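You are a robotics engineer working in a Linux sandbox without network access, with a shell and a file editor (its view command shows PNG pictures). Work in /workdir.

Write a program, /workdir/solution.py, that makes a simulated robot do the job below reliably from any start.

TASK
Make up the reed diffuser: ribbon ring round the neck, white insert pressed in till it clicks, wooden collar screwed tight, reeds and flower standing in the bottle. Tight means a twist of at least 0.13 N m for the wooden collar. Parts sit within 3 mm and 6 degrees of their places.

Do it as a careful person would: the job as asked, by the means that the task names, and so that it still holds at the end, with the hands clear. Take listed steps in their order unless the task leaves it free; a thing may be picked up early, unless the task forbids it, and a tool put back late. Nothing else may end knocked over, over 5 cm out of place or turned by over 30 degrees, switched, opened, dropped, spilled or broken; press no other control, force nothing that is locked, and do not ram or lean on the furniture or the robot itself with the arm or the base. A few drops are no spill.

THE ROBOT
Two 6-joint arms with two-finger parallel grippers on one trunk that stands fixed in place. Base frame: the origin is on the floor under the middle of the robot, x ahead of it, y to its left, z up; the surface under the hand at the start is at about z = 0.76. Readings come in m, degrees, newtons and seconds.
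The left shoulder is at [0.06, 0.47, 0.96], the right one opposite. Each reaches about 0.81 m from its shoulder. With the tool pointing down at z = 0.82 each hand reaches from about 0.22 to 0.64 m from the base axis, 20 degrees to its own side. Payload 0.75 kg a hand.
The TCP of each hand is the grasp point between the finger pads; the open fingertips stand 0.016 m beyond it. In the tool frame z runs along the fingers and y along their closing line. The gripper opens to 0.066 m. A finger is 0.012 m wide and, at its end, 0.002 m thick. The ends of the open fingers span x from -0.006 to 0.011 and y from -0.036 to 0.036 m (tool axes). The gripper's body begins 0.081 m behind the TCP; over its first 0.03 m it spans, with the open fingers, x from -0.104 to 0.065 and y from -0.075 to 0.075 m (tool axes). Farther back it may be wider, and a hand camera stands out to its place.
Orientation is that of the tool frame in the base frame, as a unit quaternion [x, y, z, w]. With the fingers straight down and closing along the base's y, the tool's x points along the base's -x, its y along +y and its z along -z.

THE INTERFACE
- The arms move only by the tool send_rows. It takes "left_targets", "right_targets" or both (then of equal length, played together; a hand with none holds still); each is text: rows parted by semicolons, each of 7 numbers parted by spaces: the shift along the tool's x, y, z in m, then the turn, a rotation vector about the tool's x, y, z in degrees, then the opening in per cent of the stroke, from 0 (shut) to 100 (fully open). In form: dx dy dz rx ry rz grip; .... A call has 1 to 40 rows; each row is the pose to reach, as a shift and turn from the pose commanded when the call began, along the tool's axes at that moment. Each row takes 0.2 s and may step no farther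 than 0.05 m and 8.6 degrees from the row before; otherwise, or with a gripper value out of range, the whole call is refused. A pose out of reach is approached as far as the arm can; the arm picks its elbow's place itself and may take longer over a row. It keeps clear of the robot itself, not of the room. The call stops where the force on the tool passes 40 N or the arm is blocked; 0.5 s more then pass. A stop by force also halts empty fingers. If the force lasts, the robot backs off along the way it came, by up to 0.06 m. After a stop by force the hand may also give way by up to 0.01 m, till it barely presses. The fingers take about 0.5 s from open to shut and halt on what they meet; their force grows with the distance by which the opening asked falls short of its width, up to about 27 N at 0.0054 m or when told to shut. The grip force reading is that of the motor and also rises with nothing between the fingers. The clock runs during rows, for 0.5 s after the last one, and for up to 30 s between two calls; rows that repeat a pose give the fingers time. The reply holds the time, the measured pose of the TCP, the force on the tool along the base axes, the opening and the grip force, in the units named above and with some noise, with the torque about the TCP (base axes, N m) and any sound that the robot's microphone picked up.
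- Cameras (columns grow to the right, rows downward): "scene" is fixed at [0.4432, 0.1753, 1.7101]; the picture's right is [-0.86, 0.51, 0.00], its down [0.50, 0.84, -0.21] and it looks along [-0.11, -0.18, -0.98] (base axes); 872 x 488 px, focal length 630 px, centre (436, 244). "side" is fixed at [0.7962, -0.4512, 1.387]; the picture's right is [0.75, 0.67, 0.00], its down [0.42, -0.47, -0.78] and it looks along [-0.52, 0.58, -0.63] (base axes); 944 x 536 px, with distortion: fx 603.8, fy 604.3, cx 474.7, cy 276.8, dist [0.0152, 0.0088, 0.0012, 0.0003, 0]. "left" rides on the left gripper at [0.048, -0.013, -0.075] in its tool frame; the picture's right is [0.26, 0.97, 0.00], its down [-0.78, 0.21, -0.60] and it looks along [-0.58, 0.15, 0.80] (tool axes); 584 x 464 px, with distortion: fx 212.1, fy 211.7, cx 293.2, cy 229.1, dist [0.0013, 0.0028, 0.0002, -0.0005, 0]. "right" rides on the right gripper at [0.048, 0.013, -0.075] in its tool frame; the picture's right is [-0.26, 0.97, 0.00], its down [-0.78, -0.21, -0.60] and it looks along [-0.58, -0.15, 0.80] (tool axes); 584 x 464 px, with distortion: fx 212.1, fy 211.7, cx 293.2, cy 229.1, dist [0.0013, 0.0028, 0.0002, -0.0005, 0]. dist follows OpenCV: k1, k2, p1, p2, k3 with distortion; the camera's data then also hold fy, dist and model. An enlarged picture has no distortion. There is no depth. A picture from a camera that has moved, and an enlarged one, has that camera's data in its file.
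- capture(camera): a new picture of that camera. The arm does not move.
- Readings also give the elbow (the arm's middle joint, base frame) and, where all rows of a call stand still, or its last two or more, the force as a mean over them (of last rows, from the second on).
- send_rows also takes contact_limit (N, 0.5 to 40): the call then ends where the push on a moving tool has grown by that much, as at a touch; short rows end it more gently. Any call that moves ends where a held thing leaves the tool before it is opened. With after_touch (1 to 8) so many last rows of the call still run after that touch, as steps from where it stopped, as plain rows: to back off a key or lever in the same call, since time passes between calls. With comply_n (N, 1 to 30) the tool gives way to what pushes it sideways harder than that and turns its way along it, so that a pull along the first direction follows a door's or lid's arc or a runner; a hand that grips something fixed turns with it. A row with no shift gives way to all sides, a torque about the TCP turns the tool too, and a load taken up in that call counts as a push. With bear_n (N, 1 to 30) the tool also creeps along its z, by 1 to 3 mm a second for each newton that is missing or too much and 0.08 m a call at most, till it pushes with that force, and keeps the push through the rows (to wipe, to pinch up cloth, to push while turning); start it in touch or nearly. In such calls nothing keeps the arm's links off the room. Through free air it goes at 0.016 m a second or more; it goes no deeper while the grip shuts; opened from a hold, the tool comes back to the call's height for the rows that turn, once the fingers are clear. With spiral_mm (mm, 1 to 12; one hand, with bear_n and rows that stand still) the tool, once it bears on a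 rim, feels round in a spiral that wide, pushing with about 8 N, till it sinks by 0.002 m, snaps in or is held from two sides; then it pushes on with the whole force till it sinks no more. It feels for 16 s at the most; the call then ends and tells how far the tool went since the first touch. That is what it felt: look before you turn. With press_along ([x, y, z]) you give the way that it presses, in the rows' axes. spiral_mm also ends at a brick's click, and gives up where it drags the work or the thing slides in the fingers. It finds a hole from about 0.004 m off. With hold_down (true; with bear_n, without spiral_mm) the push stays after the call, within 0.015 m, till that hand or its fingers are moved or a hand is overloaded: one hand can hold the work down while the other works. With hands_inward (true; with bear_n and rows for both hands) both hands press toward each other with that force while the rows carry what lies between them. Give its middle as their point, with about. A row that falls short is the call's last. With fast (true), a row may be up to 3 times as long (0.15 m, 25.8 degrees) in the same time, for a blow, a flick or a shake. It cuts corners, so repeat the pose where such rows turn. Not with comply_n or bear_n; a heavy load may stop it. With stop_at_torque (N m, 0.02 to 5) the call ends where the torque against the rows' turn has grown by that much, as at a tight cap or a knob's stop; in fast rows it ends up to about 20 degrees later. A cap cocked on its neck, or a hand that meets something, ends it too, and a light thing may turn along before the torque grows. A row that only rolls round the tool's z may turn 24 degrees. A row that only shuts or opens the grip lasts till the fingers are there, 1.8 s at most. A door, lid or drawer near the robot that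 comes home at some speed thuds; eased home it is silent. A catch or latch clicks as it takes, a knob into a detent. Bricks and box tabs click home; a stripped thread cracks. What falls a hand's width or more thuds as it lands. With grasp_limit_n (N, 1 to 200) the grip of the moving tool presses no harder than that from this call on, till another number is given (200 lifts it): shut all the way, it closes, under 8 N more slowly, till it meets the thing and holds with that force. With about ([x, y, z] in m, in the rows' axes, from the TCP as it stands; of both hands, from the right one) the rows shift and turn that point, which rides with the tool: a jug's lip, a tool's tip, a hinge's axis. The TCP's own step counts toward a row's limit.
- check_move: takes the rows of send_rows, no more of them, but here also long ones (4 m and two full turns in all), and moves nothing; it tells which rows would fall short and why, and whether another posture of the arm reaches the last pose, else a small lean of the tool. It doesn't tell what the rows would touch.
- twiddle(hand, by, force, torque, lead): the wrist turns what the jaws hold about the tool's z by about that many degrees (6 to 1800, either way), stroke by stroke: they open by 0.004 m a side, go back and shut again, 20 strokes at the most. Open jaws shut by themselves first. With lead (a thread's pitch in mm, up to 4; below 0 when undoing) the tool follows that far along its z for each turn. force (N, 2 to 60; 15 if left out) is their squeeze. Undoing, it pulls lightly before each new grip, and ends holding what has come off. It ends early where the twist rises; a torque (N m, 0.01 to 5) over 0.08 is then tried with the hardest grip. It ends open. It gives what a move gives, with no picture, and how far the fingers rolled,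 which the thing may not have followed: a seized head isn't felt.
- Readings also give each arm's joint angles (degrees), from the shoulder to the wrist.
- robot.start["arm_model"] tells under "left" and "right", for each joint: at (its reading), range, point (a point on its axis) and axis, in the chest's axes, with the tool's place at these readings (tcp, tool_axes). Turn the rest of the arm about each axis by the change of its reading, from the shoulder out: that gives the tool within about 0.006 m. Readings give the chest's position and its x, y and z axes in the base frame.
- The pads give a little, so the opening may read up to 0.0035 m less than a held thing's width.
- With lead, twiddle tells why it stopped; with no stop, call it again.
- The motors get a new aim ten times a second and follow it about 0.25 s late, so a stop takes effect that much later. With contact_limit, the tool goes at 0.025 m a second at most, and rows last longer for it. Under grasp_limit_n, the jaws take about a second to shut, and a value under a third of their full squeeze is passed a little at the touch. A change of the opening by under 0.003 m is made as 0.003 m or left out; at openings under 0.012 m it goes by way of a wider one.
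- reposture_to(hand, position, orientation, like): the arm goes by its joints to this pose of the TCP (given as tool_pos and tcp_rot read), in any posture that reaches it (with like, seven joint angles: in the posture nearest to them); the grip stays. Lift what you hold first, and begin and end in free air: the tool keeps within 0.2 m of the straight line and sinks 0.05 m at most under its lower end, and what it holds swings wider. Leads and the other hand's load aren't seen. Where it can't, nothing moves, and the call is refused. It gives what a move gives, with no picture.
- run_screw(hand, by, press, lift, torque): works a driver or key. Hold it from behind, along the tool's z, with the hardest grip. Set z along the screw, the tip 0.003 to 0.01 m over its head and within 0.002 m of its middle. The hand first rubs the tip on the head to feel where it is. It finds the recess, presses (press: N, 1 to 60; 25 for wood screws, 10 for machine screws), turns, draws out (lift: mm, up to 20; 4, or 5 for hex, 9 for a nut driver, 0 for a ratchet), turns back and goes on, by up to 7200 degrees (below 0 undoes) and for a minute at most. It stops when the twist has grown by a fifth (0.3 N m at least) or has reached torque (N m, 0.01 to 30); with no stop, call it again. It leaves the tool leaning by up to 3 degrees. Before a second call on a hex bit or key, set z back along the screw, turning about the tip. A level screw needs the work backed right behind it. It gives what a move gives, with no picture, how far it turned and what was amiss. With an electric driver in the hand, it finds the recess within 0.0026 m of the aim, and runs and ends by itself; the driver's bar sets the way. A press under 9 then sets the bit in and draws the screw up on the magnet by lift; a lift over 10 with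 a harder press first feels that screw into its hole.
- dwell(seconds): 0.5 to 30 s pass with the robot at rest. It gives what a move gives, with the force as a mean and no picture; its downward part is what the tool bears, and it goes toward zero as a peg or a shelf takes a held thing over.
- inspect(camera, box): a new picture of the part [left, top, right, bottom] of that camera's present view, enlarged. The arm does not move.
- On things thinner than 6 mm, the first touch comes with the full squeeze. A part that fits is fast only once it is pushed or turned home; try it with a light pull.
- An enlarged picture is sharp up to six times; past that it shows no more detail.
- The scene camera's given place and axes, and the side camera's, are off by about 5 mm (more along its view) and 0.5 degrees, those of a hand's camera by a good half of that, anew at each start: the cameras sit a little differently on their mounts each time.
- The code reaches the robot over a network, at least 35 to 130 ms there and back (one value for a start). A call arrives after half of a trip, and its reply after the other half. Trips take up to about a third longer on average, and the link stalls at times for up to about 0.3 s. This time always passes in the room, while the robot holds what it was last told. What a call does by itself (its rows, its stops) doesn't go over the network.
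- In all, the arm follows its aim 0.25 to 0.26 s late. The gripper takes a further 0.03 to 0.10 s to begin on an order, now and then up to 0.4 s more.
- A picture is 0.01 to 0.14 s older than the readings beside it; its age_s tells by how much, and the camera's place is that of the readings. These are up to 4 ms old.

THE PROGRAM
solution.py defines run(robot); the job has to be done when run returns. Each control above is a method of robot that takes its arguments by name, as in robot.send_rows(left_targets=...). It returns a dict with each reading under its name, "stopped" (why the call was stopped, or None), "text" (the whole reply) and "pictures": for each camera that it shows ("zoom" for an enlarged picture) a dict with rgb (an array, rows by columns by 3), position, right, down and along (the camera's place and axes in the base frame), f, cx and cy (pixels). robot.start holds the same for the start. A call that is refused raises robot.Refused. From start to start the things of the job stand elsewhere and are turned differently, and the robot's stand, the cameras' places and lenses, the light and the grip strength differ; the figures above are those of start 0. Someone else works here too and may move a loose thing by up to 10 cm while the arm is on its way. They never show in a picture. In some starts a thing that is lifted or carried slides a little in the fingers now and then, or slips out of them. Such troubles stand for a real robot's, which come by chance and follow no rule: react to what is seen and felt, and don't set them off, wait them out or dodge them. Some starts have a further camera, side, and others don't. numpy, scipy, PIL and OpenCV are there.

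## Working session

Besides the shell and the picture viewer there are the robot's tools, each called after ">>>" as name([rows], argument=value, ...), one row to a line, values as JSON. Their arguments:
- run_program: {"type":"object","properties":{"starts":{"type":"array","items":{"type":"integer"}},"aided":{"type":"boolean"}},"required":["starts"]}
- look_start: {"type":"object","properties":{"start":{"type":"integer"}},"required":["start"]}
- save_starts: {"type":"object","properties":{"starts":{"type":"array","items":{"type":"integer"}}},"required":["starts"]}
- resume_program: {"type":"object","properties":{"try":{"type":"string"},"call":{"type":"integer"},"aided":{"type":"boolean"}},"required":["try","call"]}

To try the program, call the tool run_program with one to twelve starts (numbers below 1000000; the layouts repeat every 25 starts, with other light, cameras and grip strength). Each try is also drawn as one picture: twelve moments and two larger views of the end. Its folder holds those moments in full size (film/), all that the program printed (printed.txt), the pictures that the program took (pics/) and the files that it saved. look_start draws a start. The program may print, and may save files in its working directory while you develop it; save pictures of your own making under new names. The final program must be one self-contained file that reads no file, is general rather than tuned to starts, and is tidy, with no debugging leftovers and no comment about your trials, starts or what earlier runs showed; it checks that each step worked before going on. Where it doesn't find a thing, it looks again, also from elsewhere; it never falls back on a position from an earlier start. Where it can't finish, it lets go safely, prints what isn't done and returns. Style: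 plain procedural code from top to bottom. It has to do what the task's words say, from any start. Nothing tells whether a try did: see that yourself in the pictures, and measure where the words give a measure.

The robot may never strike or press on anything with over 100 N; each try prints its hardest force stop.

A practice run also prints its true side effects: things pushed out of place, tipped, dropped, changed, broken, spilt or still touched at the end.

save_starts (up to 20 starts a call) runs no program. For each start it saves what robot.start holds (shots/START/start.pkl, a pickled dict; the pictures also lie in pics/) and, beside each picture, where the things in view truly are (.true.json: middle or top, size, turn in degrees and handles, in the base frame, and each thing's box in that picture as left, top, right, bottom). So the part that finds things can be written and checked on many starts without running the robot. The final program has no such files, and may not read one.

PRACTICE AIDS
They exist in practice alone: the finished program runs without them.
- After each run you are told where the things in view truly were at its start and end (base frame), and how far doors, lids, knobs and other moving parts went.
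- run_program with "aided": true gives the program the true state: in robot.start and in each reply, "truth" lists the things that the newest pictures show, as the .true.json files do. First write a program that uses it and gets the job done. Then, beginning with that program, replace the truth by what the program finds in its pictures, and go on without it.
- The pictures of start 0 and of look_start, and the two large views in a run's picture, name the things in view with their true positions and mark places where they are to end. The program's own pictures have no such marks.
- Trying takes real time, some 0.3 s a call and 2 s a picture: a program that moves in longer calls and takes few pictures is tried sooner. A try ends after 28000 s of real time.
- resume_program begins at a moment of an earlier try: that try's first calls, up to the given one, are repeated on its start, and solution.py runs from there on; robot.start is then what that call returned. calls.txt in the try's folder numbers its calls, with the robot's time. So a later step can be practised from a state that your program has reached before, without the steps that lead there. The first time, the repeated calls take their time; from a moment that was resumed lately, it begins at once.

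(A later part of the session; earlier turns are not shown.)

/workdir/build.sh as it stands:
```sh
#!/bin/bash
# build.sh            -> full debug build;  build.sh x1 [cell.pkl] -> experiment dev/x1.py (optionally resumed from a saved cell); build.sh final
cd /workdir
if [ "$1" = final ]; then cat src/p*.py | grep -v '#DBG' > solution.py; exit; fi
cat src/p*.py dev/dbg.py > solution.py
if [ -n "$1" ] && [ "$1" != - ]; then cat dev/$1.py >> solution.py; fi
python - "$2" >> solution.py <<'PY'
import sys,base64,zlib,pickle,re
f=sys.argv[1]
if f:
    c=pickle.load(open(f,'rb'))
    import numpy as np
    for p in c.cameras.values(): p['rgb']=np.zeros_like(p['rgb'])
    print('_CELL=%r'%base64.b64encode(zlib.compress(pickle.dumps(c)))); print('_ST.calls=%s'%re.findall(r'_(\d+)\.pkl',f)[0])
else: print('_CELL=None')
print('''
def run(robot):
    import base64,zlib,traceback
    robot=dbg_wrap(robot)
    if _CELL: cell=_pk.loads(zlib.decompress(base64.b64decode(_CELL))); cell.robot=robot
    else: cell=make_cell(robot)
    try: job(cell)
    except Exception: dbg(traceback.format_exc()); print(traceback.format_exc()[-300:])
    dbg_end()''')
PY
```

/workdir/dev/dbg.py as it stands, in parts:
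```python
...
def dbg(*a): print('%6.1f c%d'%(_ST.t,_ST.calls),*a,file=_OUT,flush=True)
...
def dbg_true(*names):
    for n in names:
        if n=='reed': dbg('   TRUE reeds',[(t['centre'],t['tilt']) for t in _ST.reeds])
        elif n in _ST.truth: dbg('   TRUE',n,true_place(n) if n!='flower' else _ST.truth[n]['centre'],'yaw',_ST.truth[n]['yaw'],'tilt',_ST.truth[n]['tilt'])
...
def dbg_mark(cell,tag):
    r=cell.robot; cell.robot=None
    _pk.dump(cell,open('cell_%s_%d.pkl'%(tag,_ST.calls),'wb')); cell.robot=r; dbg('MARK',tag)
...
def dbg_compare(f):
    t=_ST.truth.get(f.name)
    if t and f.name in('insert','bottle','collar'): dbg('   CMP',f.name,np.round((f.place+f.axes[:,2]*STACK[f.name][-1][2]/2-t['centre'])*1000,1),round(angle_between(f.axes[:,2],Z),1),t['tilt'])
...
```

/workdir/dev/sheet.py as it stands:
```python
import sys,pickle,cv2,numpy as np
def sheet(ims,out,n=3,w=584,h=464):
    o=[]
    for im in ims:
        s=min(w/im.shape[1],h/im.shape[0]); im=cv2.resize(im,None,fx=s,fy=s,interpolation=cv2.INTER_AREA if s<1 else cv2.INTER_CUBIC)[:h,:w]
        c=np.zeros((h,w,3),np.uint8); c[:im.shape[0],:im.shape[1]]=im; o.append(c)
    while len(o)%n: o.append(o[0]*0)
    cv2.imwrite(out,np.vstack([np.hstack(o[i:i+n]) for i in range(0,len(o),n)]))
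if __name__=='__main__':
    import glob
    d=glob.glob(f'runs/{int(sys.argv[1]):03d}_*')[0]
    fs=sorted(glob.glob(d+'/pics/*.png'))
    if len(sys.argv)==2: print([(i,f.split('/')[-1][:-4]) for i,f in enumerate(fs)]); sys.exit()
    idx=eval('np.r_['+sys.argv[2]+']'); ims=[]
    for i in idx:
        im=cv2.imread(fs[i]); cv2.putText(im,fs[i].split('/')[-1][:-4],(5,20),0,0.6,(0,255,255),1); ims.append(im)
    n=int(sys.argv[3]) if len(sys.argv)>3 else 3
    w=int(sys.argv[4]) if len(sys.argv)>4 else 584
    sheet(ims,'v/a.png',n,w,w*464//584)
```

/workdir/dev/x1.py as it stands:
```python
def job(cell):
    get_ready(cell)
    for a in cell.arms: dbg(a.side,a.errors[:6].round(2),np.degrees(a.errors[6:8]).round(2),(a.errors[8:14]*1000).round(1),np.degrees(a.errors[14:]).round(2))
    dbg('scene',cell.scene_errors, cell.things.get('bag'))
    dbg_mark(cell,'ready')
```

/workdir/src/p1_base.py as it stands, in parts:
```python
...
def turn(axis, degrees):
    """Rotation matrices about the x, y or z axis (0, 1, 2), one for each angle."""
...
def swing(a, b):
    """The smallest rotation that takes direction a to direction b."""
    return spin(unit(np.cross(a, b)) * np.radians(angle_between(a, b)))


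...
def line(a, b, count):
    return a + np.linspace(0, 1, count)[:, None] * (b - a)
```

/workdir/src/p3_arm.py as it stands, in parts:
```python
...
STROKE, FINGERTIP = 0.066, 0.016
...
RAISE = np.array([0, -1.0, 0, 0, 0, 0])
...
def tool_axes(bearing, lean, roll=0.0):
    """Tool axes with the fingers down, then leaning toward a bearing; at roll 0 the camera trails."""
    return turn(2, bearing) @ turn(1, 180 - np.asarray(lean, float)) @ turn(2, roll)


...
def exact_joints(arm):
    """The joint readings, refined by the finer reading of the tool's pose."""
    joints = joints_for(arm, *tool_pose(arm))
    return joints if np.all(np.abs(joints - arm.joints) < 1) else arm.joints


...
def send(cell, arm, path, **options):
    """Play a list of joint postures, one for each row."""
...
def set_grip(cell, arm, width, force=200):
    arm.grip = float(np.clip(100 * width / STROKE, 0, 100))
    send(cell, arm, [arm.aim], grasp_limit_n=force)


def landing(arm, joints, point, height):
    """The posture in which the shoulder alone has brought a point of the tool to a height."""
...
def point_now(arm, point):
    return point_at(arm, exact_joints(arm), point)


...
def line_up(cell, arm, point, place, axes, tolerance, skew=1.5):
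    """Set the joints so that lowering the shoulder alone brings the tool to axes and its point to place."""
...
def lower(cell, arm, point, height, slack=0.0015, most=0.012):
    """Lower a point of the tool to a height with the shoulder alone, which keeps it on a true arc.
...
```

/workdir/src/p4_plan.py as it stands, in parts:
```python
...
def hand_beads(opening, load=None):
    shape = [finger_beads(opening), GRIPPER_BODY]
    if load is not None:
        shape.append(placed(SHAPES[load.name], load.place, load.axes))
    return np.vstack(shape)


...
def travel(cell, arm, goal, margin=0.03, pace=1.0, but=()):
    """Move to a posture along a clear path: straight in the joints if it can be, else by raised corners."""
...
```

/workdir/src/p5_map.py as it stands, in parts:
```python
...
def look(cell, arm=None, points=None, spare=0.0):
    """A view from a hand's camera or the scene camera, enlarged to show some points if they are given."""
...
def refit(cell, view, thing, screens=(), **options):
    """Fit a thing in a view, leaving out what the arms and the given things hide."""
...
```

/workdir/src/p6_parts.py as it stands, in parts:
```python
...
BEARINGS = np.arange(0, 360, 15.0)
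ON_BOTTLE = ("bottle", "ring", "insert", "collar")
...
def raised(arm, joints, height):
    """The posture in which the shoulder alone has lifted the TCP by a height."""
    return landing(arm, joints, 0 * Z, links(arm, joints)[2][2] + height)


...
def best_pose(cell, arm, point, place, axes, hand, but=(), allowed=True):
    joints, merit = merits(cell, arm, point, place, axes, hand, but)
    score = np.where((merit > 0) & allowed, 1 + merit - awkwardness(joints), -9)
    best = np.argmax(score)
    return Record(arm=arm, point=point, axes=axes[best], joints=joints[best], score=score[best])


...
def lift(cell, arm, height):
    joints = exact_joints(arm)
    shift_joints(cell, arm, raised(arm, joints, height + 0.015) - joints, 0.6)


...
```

```bash
cd /workdir && cat src/p5_map.py; cat dev/log.py dev/ed.py
```

```text
# ---------------------------------------------------------------- looking, and calibrating by what is seen

SCENE_ERRORS = np.array([0.005, 0.005, 0.008, 0.008, 0.008, 0.008])
GOOD_MATCH = {"ring": 0.6, "insert": 0.75, "collar": 0.7, "bottle": 0.5, "block": 0.45}
LANDMARKS = ("ring", "insert", "collar", "bottle")


def scene_pose(cell, errors):
    eye, axes = camera_frame(cell.cameras["scene"])
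    return eye + errors[:3], spin(errors[3:]) @ axes


def lens(cell, arm, pose=None):
    """The geometry of a hand's camera, or with no arm the scene camera's, without a picture."""
    picture = cell.cameras[arm.side if arm else "scene"]
    eye, axes = camera_on_tool(arm, *(pose or tool_pose(arm)), arm.errors) if arm else scene_pose(cell, cell.scene_errors)
    return Record(eye=eye, axes=axes, focal=np.full(2, picture["f"]), centre=np.array([picture["cx"], picture["cy"]]),
                  size=np.array(picture["rgb"].shape[1::-1]))


def look(cell, arm=None, points=None, spare=0.0):
    """A view from a hand's camera or the scene camera, enlarged to show some points if they are given."""
    camera, wide = arm.side if arm else "scene", lens(cell, arm)
    box = None
    if points is not None:
        points = np.atleast_2d(points)
        pixels = np.clip(project(wide, points), 0, wide.size)
        half = np.ptp(pixels, axis=0) / 2 + spare * wide.focal / norm(points - wide.eye).min()
        half = wide.size * np.clip(np.max(half / wide.size), 1 / 12, 0.5)
        middle = np.clip((pixels.min(axis=0) + pixels.max(axis=0)) / 2, half, wide.size - half)
        box = [int(round(value)) for value in np.r_[middle - half, middle + half]] if half[0] < 0.45 * wide.size[0] else None
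    if box:
        picture = cell.robot.inspect(camera=camera, box=box)["pictures"]["zoom"]
    else:
        picture = cell.robot.capture(camera=camera)["pictures"][camera]
    if arm:
        eye, axes = camera_frame(picture)
        arm.read_axes = axes @ arm.mount[1].T
        arm.read_place = eye - arm.read_axes @ arm.mount[0]
        wide = lens(cell, arm)
    view = make_view(picture, wide.eye, wide.axes)
    view.arm = arm
    view.screens = np.vstack([placed(finger_beads(each.opening), *tool_pose(each)) if each is arm else arm_now(each)
                              for each in cell.arms])
    dbg_look(cell, view)  #DBG
    return view


def behind(eye, points, screens):
    """Whether beads lie between the eye and each point."""
    sight, centres = points - eye, screens[:, :3] - eye
    along = unit(sight) @ centres.T
    hit = (norm(centres) ** 2 - along ** 2 < screens[:, 3] ** 2) & (along > 0) & (along < norm(sight)[:, None] + 0.002)
    return hit.any(axis=1)


def refit(cell, view, thing, screens=(), **options):
    """Fit a thing in a view, leaving out what the arms and the given things hide."""
    screens = np.vstack([view.screens, thing_beads(screens)])
    found = fit(view, thing, hidden=lambda points: behind(view.eye, points, screens), **options)
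    found.good = found.match >= GOOD_MATCH[thing.name] and found.count >= 25
    dbg_fit(cell, view, found)  #DBG
    return found


def others_than(cell, name):
    held = [carried(arm) for arm in cell.arms if arm.load is not None]
    return [thing for thing in list(cell.things.values()) + held if thing.name not in (name, "bag", "reed", "flower")]


def face_bow(view, ring):
    """Turn a fitted ring so that its bow lies on its -y side."""
    yaws = np.arange(0, 360, 5)
    bows = BOW @ np.swapaxes(turn(2, yaws), 1, 2)
    shown = ~crosses((view.eye - ring.place) @ ring.axes, bows.reshape(-1, 3), [(0.021, 0, 0.009)], np.inf)
    rgb = sample(view.image, project(view, ring.place + bows @ ring.axes.T))
    pink = ramp(rgb @ PINK / np.maximum(rgb[..., 1], 0.1), 0.15, 0.5) - 0.3
    ring.axes = ring.axes @ turn(2, yaws[np.argmax(np.sum(pink * shown.reshape(pink.shape), axis=1))])
    return ring


def locate(cell, view, name, near, radius, lean=1.0):
    """A thing's pose on the table within radius of a place, or None."""
    size = radius + (0.09 if name == "block" else 0.045)
    screens = others_than(cell, name) if lean < 2 else ()
    for guess in spot(view, name, table_grid(near[:2] - size, near[:2] + size)):
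        if np.abs(guess.place - near)[:2].max() < radius:
            found = refit(cell, view, guess, screens, reach=0.006, lean=lean)
            if found.count:
                found = refit(cell, view, Record(name=name, place=found.place, axes=turn(2, heading(found.axes[:, 0]))),
                              screens, reach=0.0025, lean=lean)
            if found.good and abs(found.place[2] - TABLE) < 0.02 + 0.1 * norm(found.place - view.eye):
                return face_bow(view, found) if name == "ring" else found
    return None


def on_table(view, found):
    """A fitted thing, set upright and slid along its line of sight to stand on the table."""
    middle = 0.5 * (BLOCK[2] if found.name == "block" else STACK[found.name][-1][2])
    sight = found.place + middle * found.axes[:, 2] - view.eye
    place = view.eye + sight * (TABLE + middle - view.eye[2]) / sight[2] - middle * Z
    return Record(name=found.name, place=place, axes=turn(2, heading(found.axes[:, 0])))


def add_sighting(cell, view, found, thing):
    """Keep where a camera saw the middle of a thing, for the calibration."""
    middle = 0.5 * STACK[thing.name][-1][2]
    local = (found.place + middle * found.axes[:, 2] - view.eye) @ view.axes
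    pixel = norm(local) / view.focal[0]
    deep = norm(local) * (0.004 + 0.6 * pixel / (2 * STACK[thing.name][0][0]))
    spread = np.eye(3) * (0.0005 ** 2 + (0.4 * pixel) ** 2) + np.outer(unit(local), unit(local)) * deep ** 2
    arm = view.arm
    cell.sightings.append(Record(arm=arm, thing=thing, middle=middle, local=local,
                                 weight=np.linalg.cholesky(np.linalg.inv(spread * (4 if thing.name == "bottle" else 1))).T,
                                 reading=(arm.joints, arm.read_place, arm.read_axes) if arm else None))


def calibrate(cell):
    """Find the errors of the arms and cameras, and the places of things, that agree best with all sightings."""
    things = list({id(seen.thing): seen.thing for seen in cell.sightings}.values())
    spreads = np.r_[ARM_ERRORS, ARM_ERRORS, SCENE_ERRORS]
    groups = []
    for index, arm in enumerate(cell.arms + [None]):
        own = [seen for seen in cell.sightings if seen.arm is arm]
        if own:
            groups.append(Record(
                arm=arm, errors=slice(index * len(ARM_ERRORS), (index + 1) * len(ARM_ERRORS)),
                which=[[id(thing) for thing in things].index(id(seen.thing)) for seen in own],
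                height=np.array([seen.thing.place[2] + seen.middle for seen in own]),
                local=np.array([seen.local for seen in own]), weight=np.array([seen.weight for seen in own]),
                reading=[np.array(part) for part in zip(*[seen.reading for seen in own])] if arm else None))

    def misfit(values):
        errors, places = values[:len(spreads)] * spreads, values[len(spreads):].reshape(-1, 2) * 0.01
        parts = [values[:len(spreads)]]
        for group in groups:
            own = errors[group.errors]
            eye, axes = camera_on_tool(group.arm, *true_frame(group.arm, *group.reading, own), own) if group.arm \
                else scene_pose(cell, own)
            local = ((np.c_[places[group.which], group.height] - eye)[:, None] @ axes)[:, 0]
            off = (group.weight @ (local - group.local)[..., None])[..., 0]
            size = np.maximum(norm(off), 1e-6)[:, None]
            parts.append((off / size * np.sqrt(np.log1p((size / softness) ** 2)) * softness).ravel())
        return np.concatenate(parts)

    values = np.r_[np.r_[cell.arms[0].errors, cell.arms[1].errors, cell.scene_errors] / spreads,
                   np.ravel([thing.place[:2] for thing in things]) / 0.01]
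    for softness in (12, 2.5):
        values = least_squares(misfit, values, max_nfev=12).x
    errors = values[:len(spreads)] * spreads
    cell.arms[0].errors, cell.arms[1].errors, cell.scene_errors = np.split(errors, [len(ARM_ERRORS), 2 * len(ARM_ERRORS)])
    for thing, place in zip(things, values[len(spreads):].reshape(-1, 2) * 0.01):
        thing.place = np.r_[place, thing.place[2]]
    dbg_calibration(cell, misfit(values)[len(spreads):].reshape(-1, 3))  #DBG


def set_thing(cell, thing):
    """Put a thing on the map. A block comes with a reed in every hole that may still hold one."""
    cell.things[thing.name] = thing
    if thing.name == "block":
        for index in cell.full_holes:
            cell.things[index] = Record(name="reed", place=thing.place + thing.axes @ REED_HOLES[index] + 0.004 * Z, axes=np.eye(3))


def note_bag(cell, view):
    """The gift bag is the one tall thing near the work; its teal bow gives it away."""
    pixels = project(view, cell.bag_grid)
    rgb = sample(view.image, pixels)
    cell.bag_votes += [(rgb[..., 2] > 1.5 * rgb[..., 0] + 0.08) & (rgb[..., 1] > 1.3 * rgb[..., 0]), in_view(view, pixels)]
    score = cv2.blur(cell.bag_votes[0] / (cell.bag_votes[1] + 0.5), (7, 7))
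    if score.max() > 0.2:
        place = cell.bag_grid.reshape(-1, 3)[np.argmax(score)]
        cell.things["bag"] = Record(name="bag", place=np.array([place[0] + 0.03, place[1], TABLE]), axes=np.eye(3))


def survey(cell, names):
    """Look for things from the scene camera and map them; gives the names of those that it doesn't find."""
    view, missing = look(cell), []
    for name in names:
        known = cell.things.pop(name, None)
        found = None
        for guess in spot(view, name, table_grid()):
            close = look(cell, None, guess.place + [0 * Z, 0.1 * Z * (name == "bottle")], 0.09 if name == "block" else 0.05)
            found = locate(cell, close, name, guess.place, 0.012, lean=2.0)
            if found:
                break
        if found:
            thing = on_table(close, found)
            if known and name in LANDMARKS and norm(thing.place - known.place) < 0.004:
                thing = known
            elif name in LANDMARKS:
                add_sighting(cell, close, found, thing)
            set_thing(cell, thing)
        else:
            missing.append(name)
    return missing


def viewpoints(cell, arm, targets, count):
    """Postures high over the table, as unlike each other as can be, from which a hand's camera sees the targets."""
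    random, tries = cell.random, 1500
    place = np.c_[random.uniform(0.2, 0.48, tries), targets[:, 1].mean() + random.uniform(-0.3, 0.3, tries),
                  random.uniform(1.0, 1.14, tries)]
    over = random.random(tries) < 0.4
    axes = tool_axes(heading(place - arm.shoulder) + random.uniform(-45, 45, tries),
                     np.where(over, random.uniform(25, 85, tries), random.uniform(0, 40, tries)),
                     180 * over + random.uniform(-80, 80, tries))
    joints = joints_for(arm, place, axes)
    joints = joints[(range_left(joints) > 4) & (np.abs(joints[:, 3]) < 90)][:400]
    hand = hand_beads(arm.opening, arm.load)
    centres, _ = arm_beads(arm, joints, hand)
    joints = joints[(clearance(arm, joints, hand, obstacles(cell, arm)) > 0.055) & (centres[..., 0].max(axis=1) < 0.56)]
    seen = []
    for pose in zip(*links(arm, joints)[2:]):
        view = lens(cell, arm, pose)
        free = ~behind(view.eye, targets, placed(finger_beads(arm.opening) + [0, 0, 0, 0.008], *pose))
        seen.append(np.sum(free & in_view(view, project(view, targets), 50) & (ray(view, project(view, targets))[:, 2] < -0.55)))
    joints = joints[np.array(seen) >= min(np.percentile(seen, 70), 3)]
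    scale = np.array([2, 2, 2, 1, 1.5, 0.6])
    chosen = [joints[np.argmin(norm((joints - arm.joints) * scale))]]
    while len(chosen) < count:
        chosen.append(joints[np.argmax(norm((joints[:, None] - np.array(chosen)) * scale).min(axis=1))])
    return sorted(chosen, key=lambda posture: posture[5])


def calibrate_arm(cell, arm):
    """Look at the mapped parts from several postures and learn where this arm and its camera truly are."""
    names = [name for name in LANDMARKS if name in cell.things]
    for joints in viewpoints(cell, arm, np.array([cell.things[name].place for name in names]), 7):
        travel(cell, arm, joints, margin=0.05)
        view = look(cell, arm)
        note_bag(cell, view)
        for name in names:
            thing = cell.things[name]
            if in_view(view, project(view, thing.place), 15):
                found = locate(cell, view, name, thing.place, 0.06, lean=3.0)
                if found:
                    add_sighting(cell, view, found, thing)
        calibrate(cell)
    park(cell, arm)


def make_cell(robot):
    grid = table_grid((0.45, -0.45), (0.85, 0.45))[::6, ::6] + 0.99 * Z
    return Record(robot=robot, cameras=robot.start["pictures"], arms=[make_arm(robot.start, side) for side in ("left", "right")],
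                  random=np.random.default_rng(0), things={}, sightings=[], scene_errors=np.zeros(6),
                  full_holes=list(range(len(REED_HOLES))), bag_grid=grid, bag_votes=np.zeros((2,) + grid.shape[:2]))


def get_ready(cell):
    """Clear the scene camera's view, map the table and calibrate both arms."""
    for arm in cell.arms:
        slide(cell, arm, max(1.12 - arm.read_place[2], 0) * Z, 0.03)
        travel(cell, arm, rest_posture(arm))
    note_bag(cell, look(cell))
    survey(cell, LANDMARKS + ("block",))
    for arm in cell.arms:
        calibrate_arm(cell, arm)
import sys,glob,re
f=glob.glob(f'/workdir/runs/{int(sys.argv[1]):03d}_*/out.txt' if '_' not in sys.argv[1] else f'/workdir/runs/{sys.argv[1]}/out.txt')[0]
skip=sys.argv[2].split(',') if len(sys.argv)>2 else []
out=[];prev=None
for l in open(f):
    l=l.rstrip(); m=re.match(r'\s*[\d.]+ c\d+\s+(creep|line_up|settle) (.*)',l)
    if any(s in l for s in skip): continue
    if m:
        v=re.sub(r'\s+',' ',m.group(2)).replace('[ ','[').replace(' ]',']').replace('. ',' ').replace('.]',']')
        if m.group(1)=='line_up': v=v.split(']')[0]+']'
        if prev==m.group(1): out[-1]+=' '+v
        else: out.append(l[:m.start(2)]+v)
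        prev=m.group(1)
    else: out.append(l[:260]); prev=None
print('\n'.join(re.sub(r' +',' ',o) for o in out))
def sub(f,a,b,n=1):
    f='/workdir/'+f if '/' in f else __import__('glob').glob('/workdir/src/'+f+'*')[0]
    s=open(f).read(); assert s.count(a)>=1,(f,a); assert n==0 or s.count(a)==1,('many',a); open(f,'w').write(s.replace(a,b))
```

View /workdir/runs/042_start0/film.png

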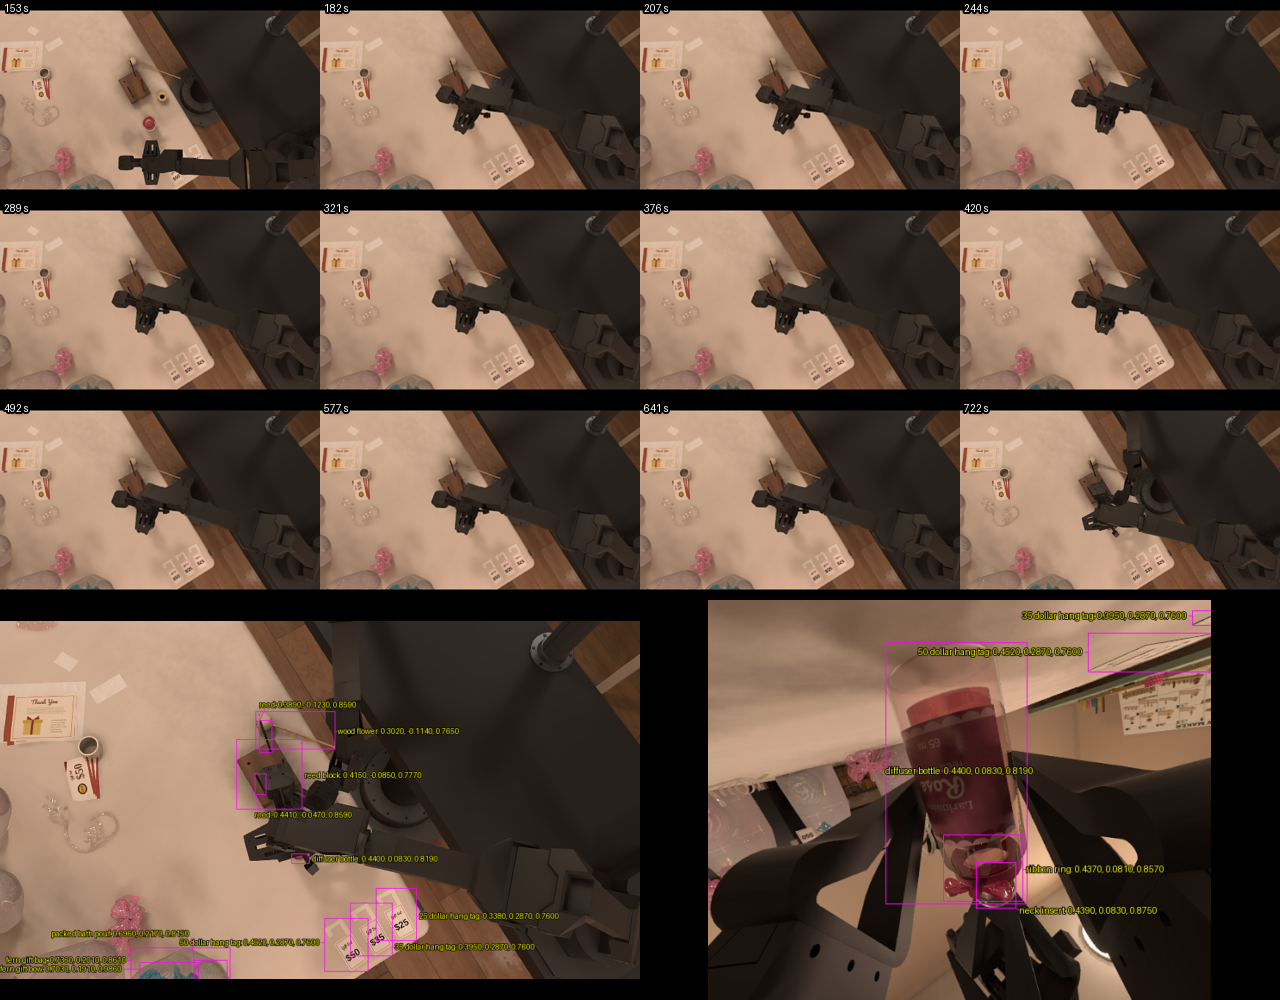

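```bash
cd /workdir && cat > dev/x18.py <<'E'
def job(cell):
    arm,right=cell.arms; tip=FINGERTIP*Z; _ST.joints=True
    top=point_now(arm,tip)
    goal=landing(arm,exact_joints(arm),tip,top[2]-0.003)
    for k in range(22):
        r=send(cell,arm,list(line(arm.aim,arm.aim+0.7*(goal-exact_joints(arm)),3)[1:]))
        if 'click' in r['text'] or r['stopped'] or abs(arm.force[2])>36: dbg(r['text'][-600:],list(r)); break
    look(cell,arm,top,0.035); dbg_true('insert','bottle'); dbg_mark(cell,'pressed')
E
./build.sh x18 runs/042_start0/cell_pressed_463.pkl
```

```text
(no output)
```

>>> resume_program(try="042_start0", call=463, aided=true)

```text
start 0: the program ran to its end; ended at 740 s after 19 calls; force stops 0; side effects: rd bottle is still touched; rd insert is still touched; picture: runs/043_start0/film.png
truly, at the start (base frame, m): diffuser bottle middle [0.439, 0.083, 0.819], turned -46.0 degrees; ribbon ring middle [0.516, -0.139, 0.764], turned -17.0 degrees; reed middle [0.389, -0.047, 0.859], turned -90.0 degrees; reed middle [0.389, -0.123, 0.859], turned -90.0 degrees; reed middle [0.441, -0.047, 0.859], turned -90.0 degrees; wood flower middle [0.302, -0.114, 0.765], turned 39.0 degrees; neck insert middle [0.497, 0.21, 0.766], turned -7.0 degrees; wooden collar middle [0.338, 0.009, 0.772], turned 29.0 degrees; reed block middle [0.415, -0.085, 0.777], turned -90.0 degrees; 25 dollar hang tag middle [0.338, 0.287, 0.76], turned 177.0 degrees; 35 dollar hang tag middle [0.395, 0.287, 0.76], turned 180.0 degrees; 50 dollar hang tag middle [0.452, 0.287, 0.76], turned -177.0 degrees; fern gift bow middle [0.703, 0.191, 0.986], turned -88.0 degrees; fern gift bag front handle middle [0.721, 0.195, 1.003], turned -88.0 degrees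; fern gift bag back handle middle [0.767, 0.2, 1.009], turned -90.0 degrees; bottle cap middle [0.744, 0.234, 0.914], turned -83.0 degrees
truly, at the end (base frame, m): diffuser bottle middle [0.439, 0.083, 0.819], turned -47.0 degrees; ribbon ring middle [0.437, 0.081, 0.856], turned -47.0 degrees; reed middle [0.389, -0.047, 0.859], turned -90.0 degrees; reed middle [0.389, -0.123, 0.859], turned -90.0 degrees; reed middle [0.441, -0.047, 0.859], turned -90.0 degrees; wood flower middle [0.302, -0.114, 0.765], turned 39.0 degrees; neck insert middle [0.439, 0.083, 0.874], turned -31.0 degrees; wooden collar middle [0.338, 0.009, 0.772], turned 29.0 degrees; reed block middle [0.415, -0.085, 0.777], turned -90.0 degrees; 50 dollar hang tag middle [0.452, 0.287, 0.76], turned -177.0 degrees; 35 dollar hang tag middle [0.395, 0.287, 0.76], turned 180.0 degrees; 25 dollar hang tag middle [0.338, 0.287, 0.76], turned 177.0 degrees; packed bath pouf middle [0.696, 0.217, 0.815], turned -86.0 degrees; fern gift bow middle [0.703, 0.191, 0.986], turned -88.0 degrees; fern gift bag middle [0.736, 0.201, 0.861]; clear cap middle [0.75, 0.159, 0.934], turned -85.0 degrees
```

```bash
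cd /workdir && cat runs/043_start0/out.txt | cut -c1-260
```

```text
 722.6 c464       J l aim [ 44.65  42.    59.29   3.69  81.13 -61.23] lag [-0.76 -0.3  -1.82  0.01  0.02 -0.01] p [440.7  81.8 896.2] F [ 7.6 -4.7 18.5] T [ 0.17  0.1  -0.03] o 0.0176
 723.6 c465       J l aim [ 44.61  42.22  59.26   3.72  81.15 -61.33] lag [-0.71 -0.5  -1.81 -0.02 -0.    0.09] p [440.6  81.7 896.1] F [ 7.1 -5.  21.8] T [ 0.19  0.11 -0.02] o 0.0176
 724.6 c466       J l aim [ 44.56  42.43  59.24   3.76  81.18 -61.42] lag [-0.64 -0.75 -1.56 -0.15 -0.35  0.22] p [440.9  81.7 895.3] F [-3.   3.4 16.5] T [-0.09 -0.21  0.01] o 0.0176
 724.6 c466    TEXT left heard: snap
 725.6 c467       J l aim [ 44.49  42.66  59.06   3.85  81.43 -61.54] lag [-0.58 -0.98 -1.38 -0.25 -0.6   0.34] p [440.9  81.7 895.3] F [ 5.5 -3.8 21.9] T [ 0.17  0.04 -0.02] o 0.0176
 726.6 c468       J l aim [ 44.43  42.9   58.88   3.95  81.68 -61.66] lag [-0.6  -1.07 -1.47 -0.13 -0.57  0.25] p [441.   81.8 895.2] F [-3.4  4.3 18. ] T [-0.04 -0.27  0.05] o 0.0176
 727.5 c469       J l aim [ 44.43  43.03  58.88   3.9   81.73 -61.63] lag [-0.6  -1.19 -1.48 -0.08 -0.62  0.23] p [441.   81.8 895.2] F [ 4.6 -3.5 22.4] T [0.21 0.01 0.  ] o 0.0176
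 728.5 c470       J l aim [ 44.43  43.15  58.89   3.85  81.79 -61.61] lag [-0.6  -1.32 -1.48 -0.03 -0.68  0.21] p [441.   81.8 895.2] F [ 5.5 -3.8 25.6] T [ 0.29  0.   -0.05] o 0.0176
 729.5 c471       J l aim [ 44.43  43.28  58.9    3.8   81.84 -61.59] lag [-0.58 -1.24 -1.87 -0.02 -0.33  0.06] p [440.9  81.7 895.2] F [-3.   4.5 21.6] T [ 0.04 -0.36  0.01] o 0.0176
 730.5 c472       J l aim [ 44.41  43.26  59.18   3.78  81.62 -61.48] lag [-0.58 -1.2  -2.18  0.   -0.09 -0.06] p [441.   81.7 895.2] F [ 5.5 -2.9 26.1] T [ 0.34 -0.06 -0.03] o 0.0176
 731.5 c473       J l aim [ 44.41  43.23  59.47   3.75  81.38 -61.36] lag [-0.57 -1.18 -2.47  0.03  0.14 -0.02] p [441.   81.7 895.2] F [ 7.1 -6.  28.4] T [ 0.37 -0.02 -0.04] o 0.0176
 732.5 c474       J l aim [ 44.4   43.21  59.77   3.73  81.15 -61.36] lag [-0.58 -1.35 -2.39  0.09 -0.02 -0.06] p [441.1  81.7 895.2] F [ 9.7 -7.2 32.1] T [ 0.39 -0.05 -0.03] o 0.0176
 733.5 c475       J l aim [ 44.4   43.32  59.8    3.68  81.19 -61.33] lag [-0.53 -1.42 -2.53  0.01  0.08 -0.18] p [440.9  81.8 895.3] F [-4.4  4.9 24.9] T [-0.07 -0.32  0.  ] o 0.0176
 734.5 c476       J l aim [ 44.37  43.4   59.9    3.72  81.13 -61.24] lag [-0.5  -1.5  -2.63 -0.02  0.14 -0.27] p [441.   81.8 895.3] F [-0.4  0.7 27.2] T [ 0.09 -0.17 -0.01] o 0.0176
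 735.5 c477       J l aim [ 44.34  43.48  60.01   3.76  81.08 -61.15] lag [-0.52 -1.67 -2.56  0.07  0.01 -0.27] p [441.   81.8 895.3] F [ 3.5 -2.4 30.6] T [ 0.35 -0.06 -0.07] o 0.0176
 736.5 c478       J l aim [ 44.34  43.63  59.99   3.7   81.15 -61.12] lag [-0.44 -1.81 -2.55 -0.11 -0.1  -0.09] p [441.1  81.7 895.2] F [ 8.1 -5.9 33.4] T [ 0.24  0.   -0.05] o 0.0176
 737.5 c479       J l aim [ 44.29  43.77  59.98   3.81  81.25 -61.23] lag [-0.42 -1.87 -2.68 -0.12 -0.   -0.11] p [441.   81.8 895.2] F [-4.5  4.7 28.3] T [-0.02 -0.26 -0.03] o 0.0176
 738.5 c480       J l aim [ 44.26  43.85  60.06   3.85  81.21 -61.25] lag [-0.39 -1.95 -2.77 -0.16  0.04 -0.09] p [441.   81.8 895.2] F [ 5.3 -3.3 34. ] T [ 0.28  0.01 -0.09] o 0.0176
 739.4 c481       J l aim [ 44.23  43.93  60.16   3.89  81.17 -61.27] lag [-0.33 -2.13 -2.68 -0.3  -0.14  0.13] p [441.1  81.8 895.2] F [ 7.3 -5.2 36.8] T [ 0.34  0.01 -0.03] o 0.0176
 739.4 c481 pper_force: 0.7
left_joint angles: [43.9, 41.8, 0.0, 57.5, 3.6, 81.1, -61.2]
left_elbow: [0.236, 0.301, 1.1442]
right_tool_pos: [0.4298, 0.08, 0.81]
right_tcp_rot: [-0.221, 0.786, 0.153, 0.557]
right_wrist_force: [0.8, 2.0, 3.2]
right_wrist_torque: [0.1, -0.04, 0.0]
right_opening: 0.0461
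right_gripper_force: 26.8
right_joint angles: [65.3, 55.2, 0.0, 78.1, -118.7, 37.3, 136.9]
right_elbow: [0.1768, -0.215, 1.0819]
left joints allow a turn about the tool's z of: [110.0, -230.0]
chest position: [-0.0002, -0.0001, 0.96]
chest axes: [[1.0, 0.0, 0.0005], [0.0, 1.0, 0.0001], [-0.0005, -0.0001, 1.0]] ['stopped', 'text', 'time_s', 'left_tool_pos', 'left_tcp_rot', 'left_wrist_force', 'left_wrist_torque', 'left_opening', 'left_gripper_force', 'left_joint angles', 'left_elbow', 'righ
 739.4 c482    TRUE insert [0.439  0.083  0.8675] yaw -31.0 tilt 0
 739.4 c482    TRUE bottle [0.439 0.083 0.76 ] yaw -47.0 tilt 0
 739.4 c482 MARK pressed
```

```bash
cd /workdir
cat > dev/x19.py <<'E'
def job(cell):
    left,right=cell.arms; cell.things['ring'].axes=turn(2,-45)
    d=turn(2,39-90)@turn(1,-8)@X; cell.things['flower']=Record(name='flower',place=np.array([0.302,-0.114,0.765])-0.118*d,axes=swing(Z,d))
    b=cell.things['bottle'].place; cell.things['insert']=Record(name='insert',place=b+0.1085*Z,axes=np.eye(3))
    arm=left; tip=FINGERTIP*Z
    set_grip(cell,arm,0.017)
    p=best_pose(cell,arm,tip,b+0.121*Z,tool_axes(BEARINGS,0),hand_beads(0.017),ON_BOTTLE)
    travel(cell,arm,raised(arm,p.joints,0.05),margin=0.015)
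    for h in(0.02,0.004):
        ins=cell.things['insert']; view=look(cell,arm,ins.place,0.035)
        f=refit(cell,view,ins,reach=0.004,slack=(0.004,0.004,0.001),lean=2); dbg(f.match); dbg_compare(f); top=f.place+0.0127*Z
        line_up(cell,arm,tip,top,p.axes,0.001); lower(cell,arm,tip,top[2]+h,0.003)
    dbg_mark(cell,'press'); _ST.joints=True
    goal=landing(arm,exact_joints(arm),tip,top[2]-0.005)
    for k in range(30):
        r=send(cell,arm,list(line(arm.aim,arm.aim+0.7*(goal-exact_joints(arm)),3)[1:]))
        if k%4==3: look(cell,arm,top,0.035); dbg_true('bottle')
        if r['stopped'] or abs(arm.force[2])>33: break
    look(cell,arm,top,0.035); dbg_true('insert','bottle'); dbg_mark(cell,'pressed')
    for k in range(4): send(cell,arm,list(line(arm.aim,arm.aim+0.4*(goal+RAISE*1.5-arm.aim),3)[1:]))
    lift(cell,arm,0.04); look(cell,arm,top,0.035); dbg_true('insert','bottle'); dbg_mark(cell,'off')
E
./build.sh x19 runs/040_start0/cell_in_414.pkl; cat dev/tools.py dev/t4.py
```

```text
import pickle, json, glob, sys, os
sys.path.insert(0,'/workdir/dev')
from sheet import sheet
for f in sorted(glob.glob('/workdir/src/p*.py')): exec(compile(open(f).read(),f,'exec'))
np.set_printoptions(precision=4,suppress=True,linewidth=200)
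NAMES={'ring':'ribbon ring','insert':'neck insert','collar':'wooden collar','bottle':'diffuser bottle','block':'reed block','flower':'wood flower'}
def rawview(p,white=None): return make_view(p,np.array(p['position']),np.c_[p['right'],p['down'],p['along']],white)
def loadpic(f):
    f=f.replace('.png','')
    p={k:(np.array(v) if isinstance(v,list) else v) for k,v in json.load(open(f+'.json')).items()}; p['rgb']=cv2.imread(f+'.png')[:,:,::-1]; return p
def start_truth(s):
    T={}
    for f in glob.glob(f'/workdir/shots/{s%25}/pics/*.true.json'):
        for t in json.load(open(f))['things']:
            for k,n in NAMES.items():
                if t['name']==n: T[k]=t
    return T
def draw(view,fits,scale=1,crop=False):
    im=np.clip(view.image[:,:,::-1]*190,0,255).astype('u1')
    if crop:
        P=np.vstack([f.debug[0] for f in fits if hasattr(f,'debug')] or [view.size[None]/2]); P=np.clip(P,0,view.size-1)
        c=(P.min(0)+P.max(0))/2; r=max(np.ptp(P,axis=0).max()*0.6,15); scale=crop/2/r; o=c-r
    else: o=np.zeros(2)
    im=cv2.warpAffine(im,np.array([[scale,0,-o[0]*scale],[0,scale,-o[1]*scale]]),(crop,crop) if crop else tuple((view.size*scale).astype(int)),flags=cv2.INTER_CUBIC)
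    for f in fits:
        if not hasattr(f,'debug'): continue
        for a,b,g,u in zip(*f.debug[:4]):
            cv2.circle(im,tuple(np.round(np.clip((a-o)*scale,-1e4,1e4)*16).astype(int)),18,(0,255,0) if g else (0,0,255) if u else (255,0,0),-1,cv2.LINE_AA,4)
    return im
def label(im,t):
    cv2.putText(im,t,(4,14),0,0.45,(0,0,0),3); cv2.putText(im,t,(4,14),0,0.45,(0,255,255),1); return im
def rundir(n): return glob.glob(f'/workdir/runs/{int(n):03d}_*')[0] if '_' not in str(n) else f'/workdir/runs/{n}'
def views(n):
    out=[]
    for k,v in enumerate(pickle.load(open(rundir(n)+'/views.pkl','rb'))):
        v=Record(**v); v.png=v.image; v.k=k; v.fits=[Record(**f) for f in v.fits]; v.things={a:Record(**t) for a,t in v.things.items()}; v.image=None; out.append(v)
    return out
def load(v):
    if v.image is None: v.image=(cv2.imdecode(v.png,1)/v.white).astype('f4')
    return v
def lastfits(v): return list({f.name:f for f in v.fits}.values())
def truth_cell(s):
    st=pickle.load(open(f'/workdir/shots/{s}/start.pkl','rb')); cell=make_cell(Record(start=st)); T=start_truth(s)
    for k,t in T.items():
        c=np.array(t['centre'])
        if k=='flower':
            d=turn(2,t['yaw']-90)@turn(1,t['tilt']-90)@X; cell.things[k]=Record(name=k,place=c-0.118*d,axes=swing(Z,d))
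        else: set_thing(cell,Record(name=k,place=np.r_[c[:2],TABLE],axes=turn(2,t['yaw'])))
    for f in glob.glob(f'/workdir/shots/{s}/pics/*.true.json'):
        for t in json.load(open(f))['things']:
            if t['name'].endswith('gift bow'): cell.things['bag']=Record(name='bag',place=np.array([t['centre'][0]+0.03,t['centre'][1],TABLE]),axes=np.eye(3))
    for a in cell.arms: a.aim=a.joints=rest_posture(a)
    return cell
exec(open('/workdir/dev/tools.py').read())
import time
for s in range(20):
    cell=truth_cell(s); t=time.time(); out=[]
    P=cell.things['bottle'].place
    for arm in cell.arms:
        p=plan_screwing(cell,arm,P); H=hold_plans(cell,other_arm(cell,arm),P)
        out.append(f"{arm.side[0]}:"+(f"{p.stroke:.2f} {p.holding.merit:.2f} h{p.holding.height} q{np.round(p.holding.joints).astype(int).tolist()}" if p else 'none')+f" nH{len(H)}")
    print(s,P[:2],' | '.join(out),'%.1fs'%(time.time()-t))
for lean,roll,h in HOLDS:
    B=placed(hand_beads(0.066),h*Z-tool_axes(0,lean,roll)@HOLD_POINT,tool_axes(0,lean,roll)); print(lean,roll,h,(B[:,2]-B[:,3]).min())
```

>>> resume_program(try="040_start0", call=414, aided=true)

```text
start 0: the program ran to its end; ended at 703 s after 48 calls; force stops 0; side effects: none; picture: runs/044_start0/film.png
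truly, at the start (base frame, m): diffuser bottle middle [0.439, 0.083, 0.819], turned -46.0 degrees; ribbon ring middle [0.516, -0.139, 0.764], turned -17.0 degrees; reed middle [0.389, -0.047, 0.859], turned -90.0 degrees; reed middle [0.389, -0.123, 0.859], turned -90.0 degrees; reed middle [0.441, -0.047, 0.859], turned -90.0 degrees; wood flower middle [0.302, -0.114, 0.765], turned 39.0 degrees; neck insert middle [0.497, 0.21, 0.766], turned -7.0 degrees; wooden collar middle [0.338, 0.009, 0.772], turned 29.0 degrees; reed block middle [0.415, -0.085, 0.777], turned -90.0 degrees; 25 dollar hang tag middle [0.338, 0.287, 0.76], turned 177.0 degrees; 35 dollar hang tag middle [0.395, 0.287, 0.76], turned 180.0 degrees; 50 dollar hang tag middle [0.452, 0.287, 0.76], turned -177.0 degrees; fern gift bow middle [0.703, 0.191, 0.986], turned -88.0 degrees; fern gift bag front handle middle [0.721, 0.195, 1.003], turned -88.0 degrees; fern gift bag back handle middle [0.767, 0.2, 1.009], turned -90.0 degrees; bottle cap middle [0.744, 0.234, 0.914], turned -83.0 degrees
truly, at the end (base frame, m): diffuser bottle middle [0.438, 0.083, 0.819], turned -46.0 degrees; ribbon ring middle [0.436, 0.081, 0.856], turned -41.0 degrees; reed middle [0.389, -0.047, 0.859], turned -90.0 degrees; reed middle [0.389, -0.123, 0.859], turned -90.0 degrees; reed middle [0.441, -0.047, 0.859], turned -90.0 degrees; wood flower middle [0.302, -0.114, 0.765], turned 39.0 degrees; neck insert middle [0.438, 0.083, 0.874], turned -30.0 degrees; wooden collar middle [0.338, 0.009, 0.772], turned 29.0 degrees; reed block middle [0.415, -0.085, 0.777], turned -90.0 degrees; 50 dollar hang tag middle [0.452, 0.287, 0.76], turned -177.0 degrees; 35 dollar hang tag middle [0.395, 0.287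, 0.76], turned 180.0 degrees; 25 dollar hang tag middle [0.338, 0.287, 0.76], turned 177.0 degrees; fern gift bow middle [0.703, 0.191, 0.986], turned -88.0 degrees; packed bath pouf middle [0.696, 0.217, 0.815], turned -86.0 degrees; clear cap middle [0.75, 0.159, 0.934], turned -85.0 degrees; fern gift bag front handle middle [0.721, 0.195, 1.003], turned -88.0 degrees
```

```bash
cd /workdir && python dev/log.py 44 | sed -e 's/aim \[[^]]*\]//' | cut -c1-200
```

```text
 663.3 c415 travel left 0 2 [44. 37. 57. 3. 82. -1.] [0.07 0.047]
 664.7 c417 0.927007299270073
 664.7 c417 CMP insert [ 0.9 -1. 0.8] 0.7 0
 664.7 c417 line_up [-2.8 1.5 -0] [0 0.3 -0]
 668.1 c421 0.937984496124031
 668.1 c421 CMP insert [ 0.8 -1.3 0.5] 1.5 0
 668.1 c421 line_up [1.6 -1.1 -0] [-0.9 0.4 -0]
 672.0 c425 MARK press
 673.0 c426 J l  lag [-0.08 0.93 -0.28 0.06 -0.13 -0.08] p [440.2 81.2 897.2] F [-0.2 0.1 3. ] T [0.1 0.17 0.02] o 0.0173
 674.0 c427 J l  lag [-0.07 0.8 -0.48 -0.06 -0.02 -0.02] p [440.2 81.5 896.3] F [-7.8 8.4 3.7] T [-0.16 -0.18 -0.03] o 0.0173
 675.0 c428 J l  lag [-0.08 0.61 -0.59 -0.14 -0.01 0.02] p [440.2 81.5 896.3] F [-2.1 2.1 5.2] T [ 0.12 0.1 -0.03] o 0.0173
 676.0 c429 J l  lag [-0.11 0.48 -0.8 -0.11 -0.03 -0.01] p [440.5 81.2 896.1] F [-0.3 0. 10.3] T [ 0.11 0.09 -0.03] o 0.0173
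 676.0 c430 TRUE bottle [0.439 0.083 0.76 ] yaw -46.0 tilt 0
 677.1 c431 J l  lag [-0.16 0.29 -0.95 -0.14 -0.07 -0.06] p [440.5 81.3 896.1] F [ 2.9 -2. 12.6] T [ 0.13 0.06 -0.04] o 0.0173
 678.1 c432 J l  lag [-0.18 0.13 -1.11 -0.14 -0.08 -0.06] p [440.4 81.2 896.1] F [-0.5 1.2 11.9] T [-0.07 -0.25 0. ] o 0.0173
 679.1 c433 J l  lag [-0.22 -0.04 -1.24 -0.1 -0. -0.08] p [440.1 81.5 896.1] F [-5.1 4.5 12.8] T [-0.02 -0.26 -0.02] o 0.0173
 680.1 c434 J l  lag [-0.23 -0.26 -1.26 -0.12 -0.13 -0.08] p [440.2 81.4 896. ] F [ 8.6 -7. 18.1] T [ 0.29 0. -0.05] o 0.0173
 680.1 c435 TRUE bottle [0.439 0.083 0.76 ] yaw -46.0 tilt 0
 681.2 c436 J l  lag [-0.31 -0.46 -1.38 -0.02 -0.07 0.11] p [440. 81.6 896. ] F [-3.2 4.1 16.2] T [-0.12 -0.23 -0.01] o 0.0173
 682.2 c437 J l  lag [-0.35 -0.66 -1.45 0.01 -0.07 0.27] p [440. 81.6 896. ] F [-2.1 2.3 17.1] T [-0.05 -0.13 0.03] o 0.0173
 683.4 c438 J l  lag [-0.34 -0.8 -1.46 -0.11 -0.25 0.48] p [440.3 81.5 895.1] F [-2.6 3.4 18.2] T [ 0. -0.27 0. ] o 0.0173
 683.4 c438 TEXT left heard: snap
 684.4 c439 J l  lag [-0.35 -0.95 -1.51 -0.19 -0.35 0.38] p [440.3 81.5 895.2] F [ 1. -1.1 20. ] T [-0.03 -0.19 0.02] o 0.0173
 684.4 c440 TRUE bottle [0.439 0.083 0.76 ] yaw -46.0 tilt 0
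 685.5 c441 J l  lag [-0.42 -0.96 -1.82 -0.13 -0.13 0.37] p [440.2 81.6 895.2] F [ 2.8 -1.9 21.6] T [ 0.17 -0.1 -0.02] o 0.0173
 686.5 c442 J l  lag [-0.45 -1.01 -2.05 -0.15 -0.01 0.37] p [440.2 81.6 895.1] F [ 4.5 -2.7 23.8] T [ 0.14 -0.04 0.02] o 0.0173
 687.5 c443 J l  lag [-0.49 -1.28 -1.85 -0.14 -0.34 0.33] p [440.2 81.6 895.1] F [ 8.8 -8.1 27.6] T [0.23 0.01 0. ] o 0.0173
 688.5 c444 J l  lag [-0.47 -1.58 -1.63 -0.25 -0.55 0.37] p [439.8 81.9 895.2] F [ 3.9 -1.9 24.4] T [ 0.26 -0.16 -0.02] o 0.0173
 688.5 c445 TRUE bottle [0.438 0.083 0.76 ] yaw -46.0 tilt 0
 689.5 c446 J l  lag [-0.55 -1.63 -1.89 -0.13 -0.22 0.24] p [439.5 82. 895.3] F [-5. 5.8 23.3] T [-0.01 -0.37 -0.05] o 0.0173
 690.5 c447 J l  lag [-0.57 -1.75 -2. -0.12 -0.07 0.2 ] p [439.5 82. 895.3] F [-0.6 1.9 25.8] T [ 0.25 -0.12 -0.03] o 0.0173
 691.5 c448 J l  lag [-0.61 -1.89 -2.05 -0.15 -0.07 0.16] p [439.9 82. 895.1] F [-0.4 2.7 27.3] T [ 0.31 -0.13 -0.02] o 0.0173
 692.5 c449 J l  lag [-0.67 -2.12 -1.91 -0.1 -0.28 0.08] p [440. 81.9 894.9] F [ 3.7 -2.5 32.8] T [ 0.41 -0.13 -0.04] o 0.0173
 692.5 c450 TRUE bottle [0.438 0.083 0.76 ] yaw -46.0 tilt 0
 693.6 c451 J l  lag [-0.7 -2.19 -2.11 -0.14 -0.08 0.03] p [439.8 82. 895. ] F [-7.3 8.7 27. ] T [-0.1 -0.3 0.02] o 0.0173
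 694.6 c452 J l  lag [-0.74 -2.27 -2.24 -0.11 0.09 -0.02] p [439.7 82.1 894.9] F [-3.6 4.6 30.1] T [ 0.1 -0.14 0. ] o 0.0173
 695.6 c453 J l  lag [-0.78 -2.33 -2.41 -0.1 0.24 -0.07] p [439.8 82. 894.9] F [-2.3 4.5 31.9] T [ 0.22 -0.08 -0.04] o 0.0173
 696.6 c454 J l  lag [-0.77 -2.4 -2.55 -0.23 0.31 -0.05] p [440. 81.9 894.8] F [ 3.6 -1.4 37.5] T [ 0.36 -0.02 -0.03] o 0.0173
 696.6 c455 TRUE bottle [0.438 0.083 0.76 ] yaw -46.0 tilt 0
 696.6 c456 TRUE insert [0.438 0.083 0.8665] yaw -30.0 tilt 0
 696.6 c456 TRUE bottle [0.438 0.083 0.76 ] yaw -46.0 tilt 0
 696.6 c456 MARK pressed
 697.8 c457 J l  lag [-0.43 -0.91 -1.6 -0.19 0.25 0.01] p [439.7 81.7 895. ] F [-4.9 6.3 20.2] T [-0.12 -0.25 -0.03] o 0.0173
 698.8 c458 J l  lag [-0.29 0.12 -1.24 -0.02 0.36 -0.04] p [439.8 81.5 895. ] F [-5.4 7.2 11. ] T [-0.03 -0.23 -0.03] o 0.0173
 699.8 c459 J l  lag [-0.16 0.75 -1.11 -0.01 0.46 -0.01] p [439.9 81.1 895.3] F [-1.7 2.2 8.9] T [-0.08 -0.15 0. ] o 0.0173
 701.0 c460 J l  lag [-0.08 1.09 -0.93 0. 0.46 0.01] p [439.8 81. 895.3] F [-1.3 0.6 7.6] T [ 0.04 -0.02 0.01] o 0.0173
 702.4 c461 J l  lag [-0.08 2.8 -0.45 0.04 0.08 0. ] p [441.7 79.2 931.4] F [10.3 -8.4 -0.5] T [ 0.05 0.07 -0.02] o 0.0173
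 702.4 c462 TRUE insert [0.438 0.083 0.8675] yaw -30.0 tilt 0
 702.4 c462 TRUE bottle [0.438 0.083 0.76 ] yaw -46.0 tilt 0
 702.4 c462 MARK off
```

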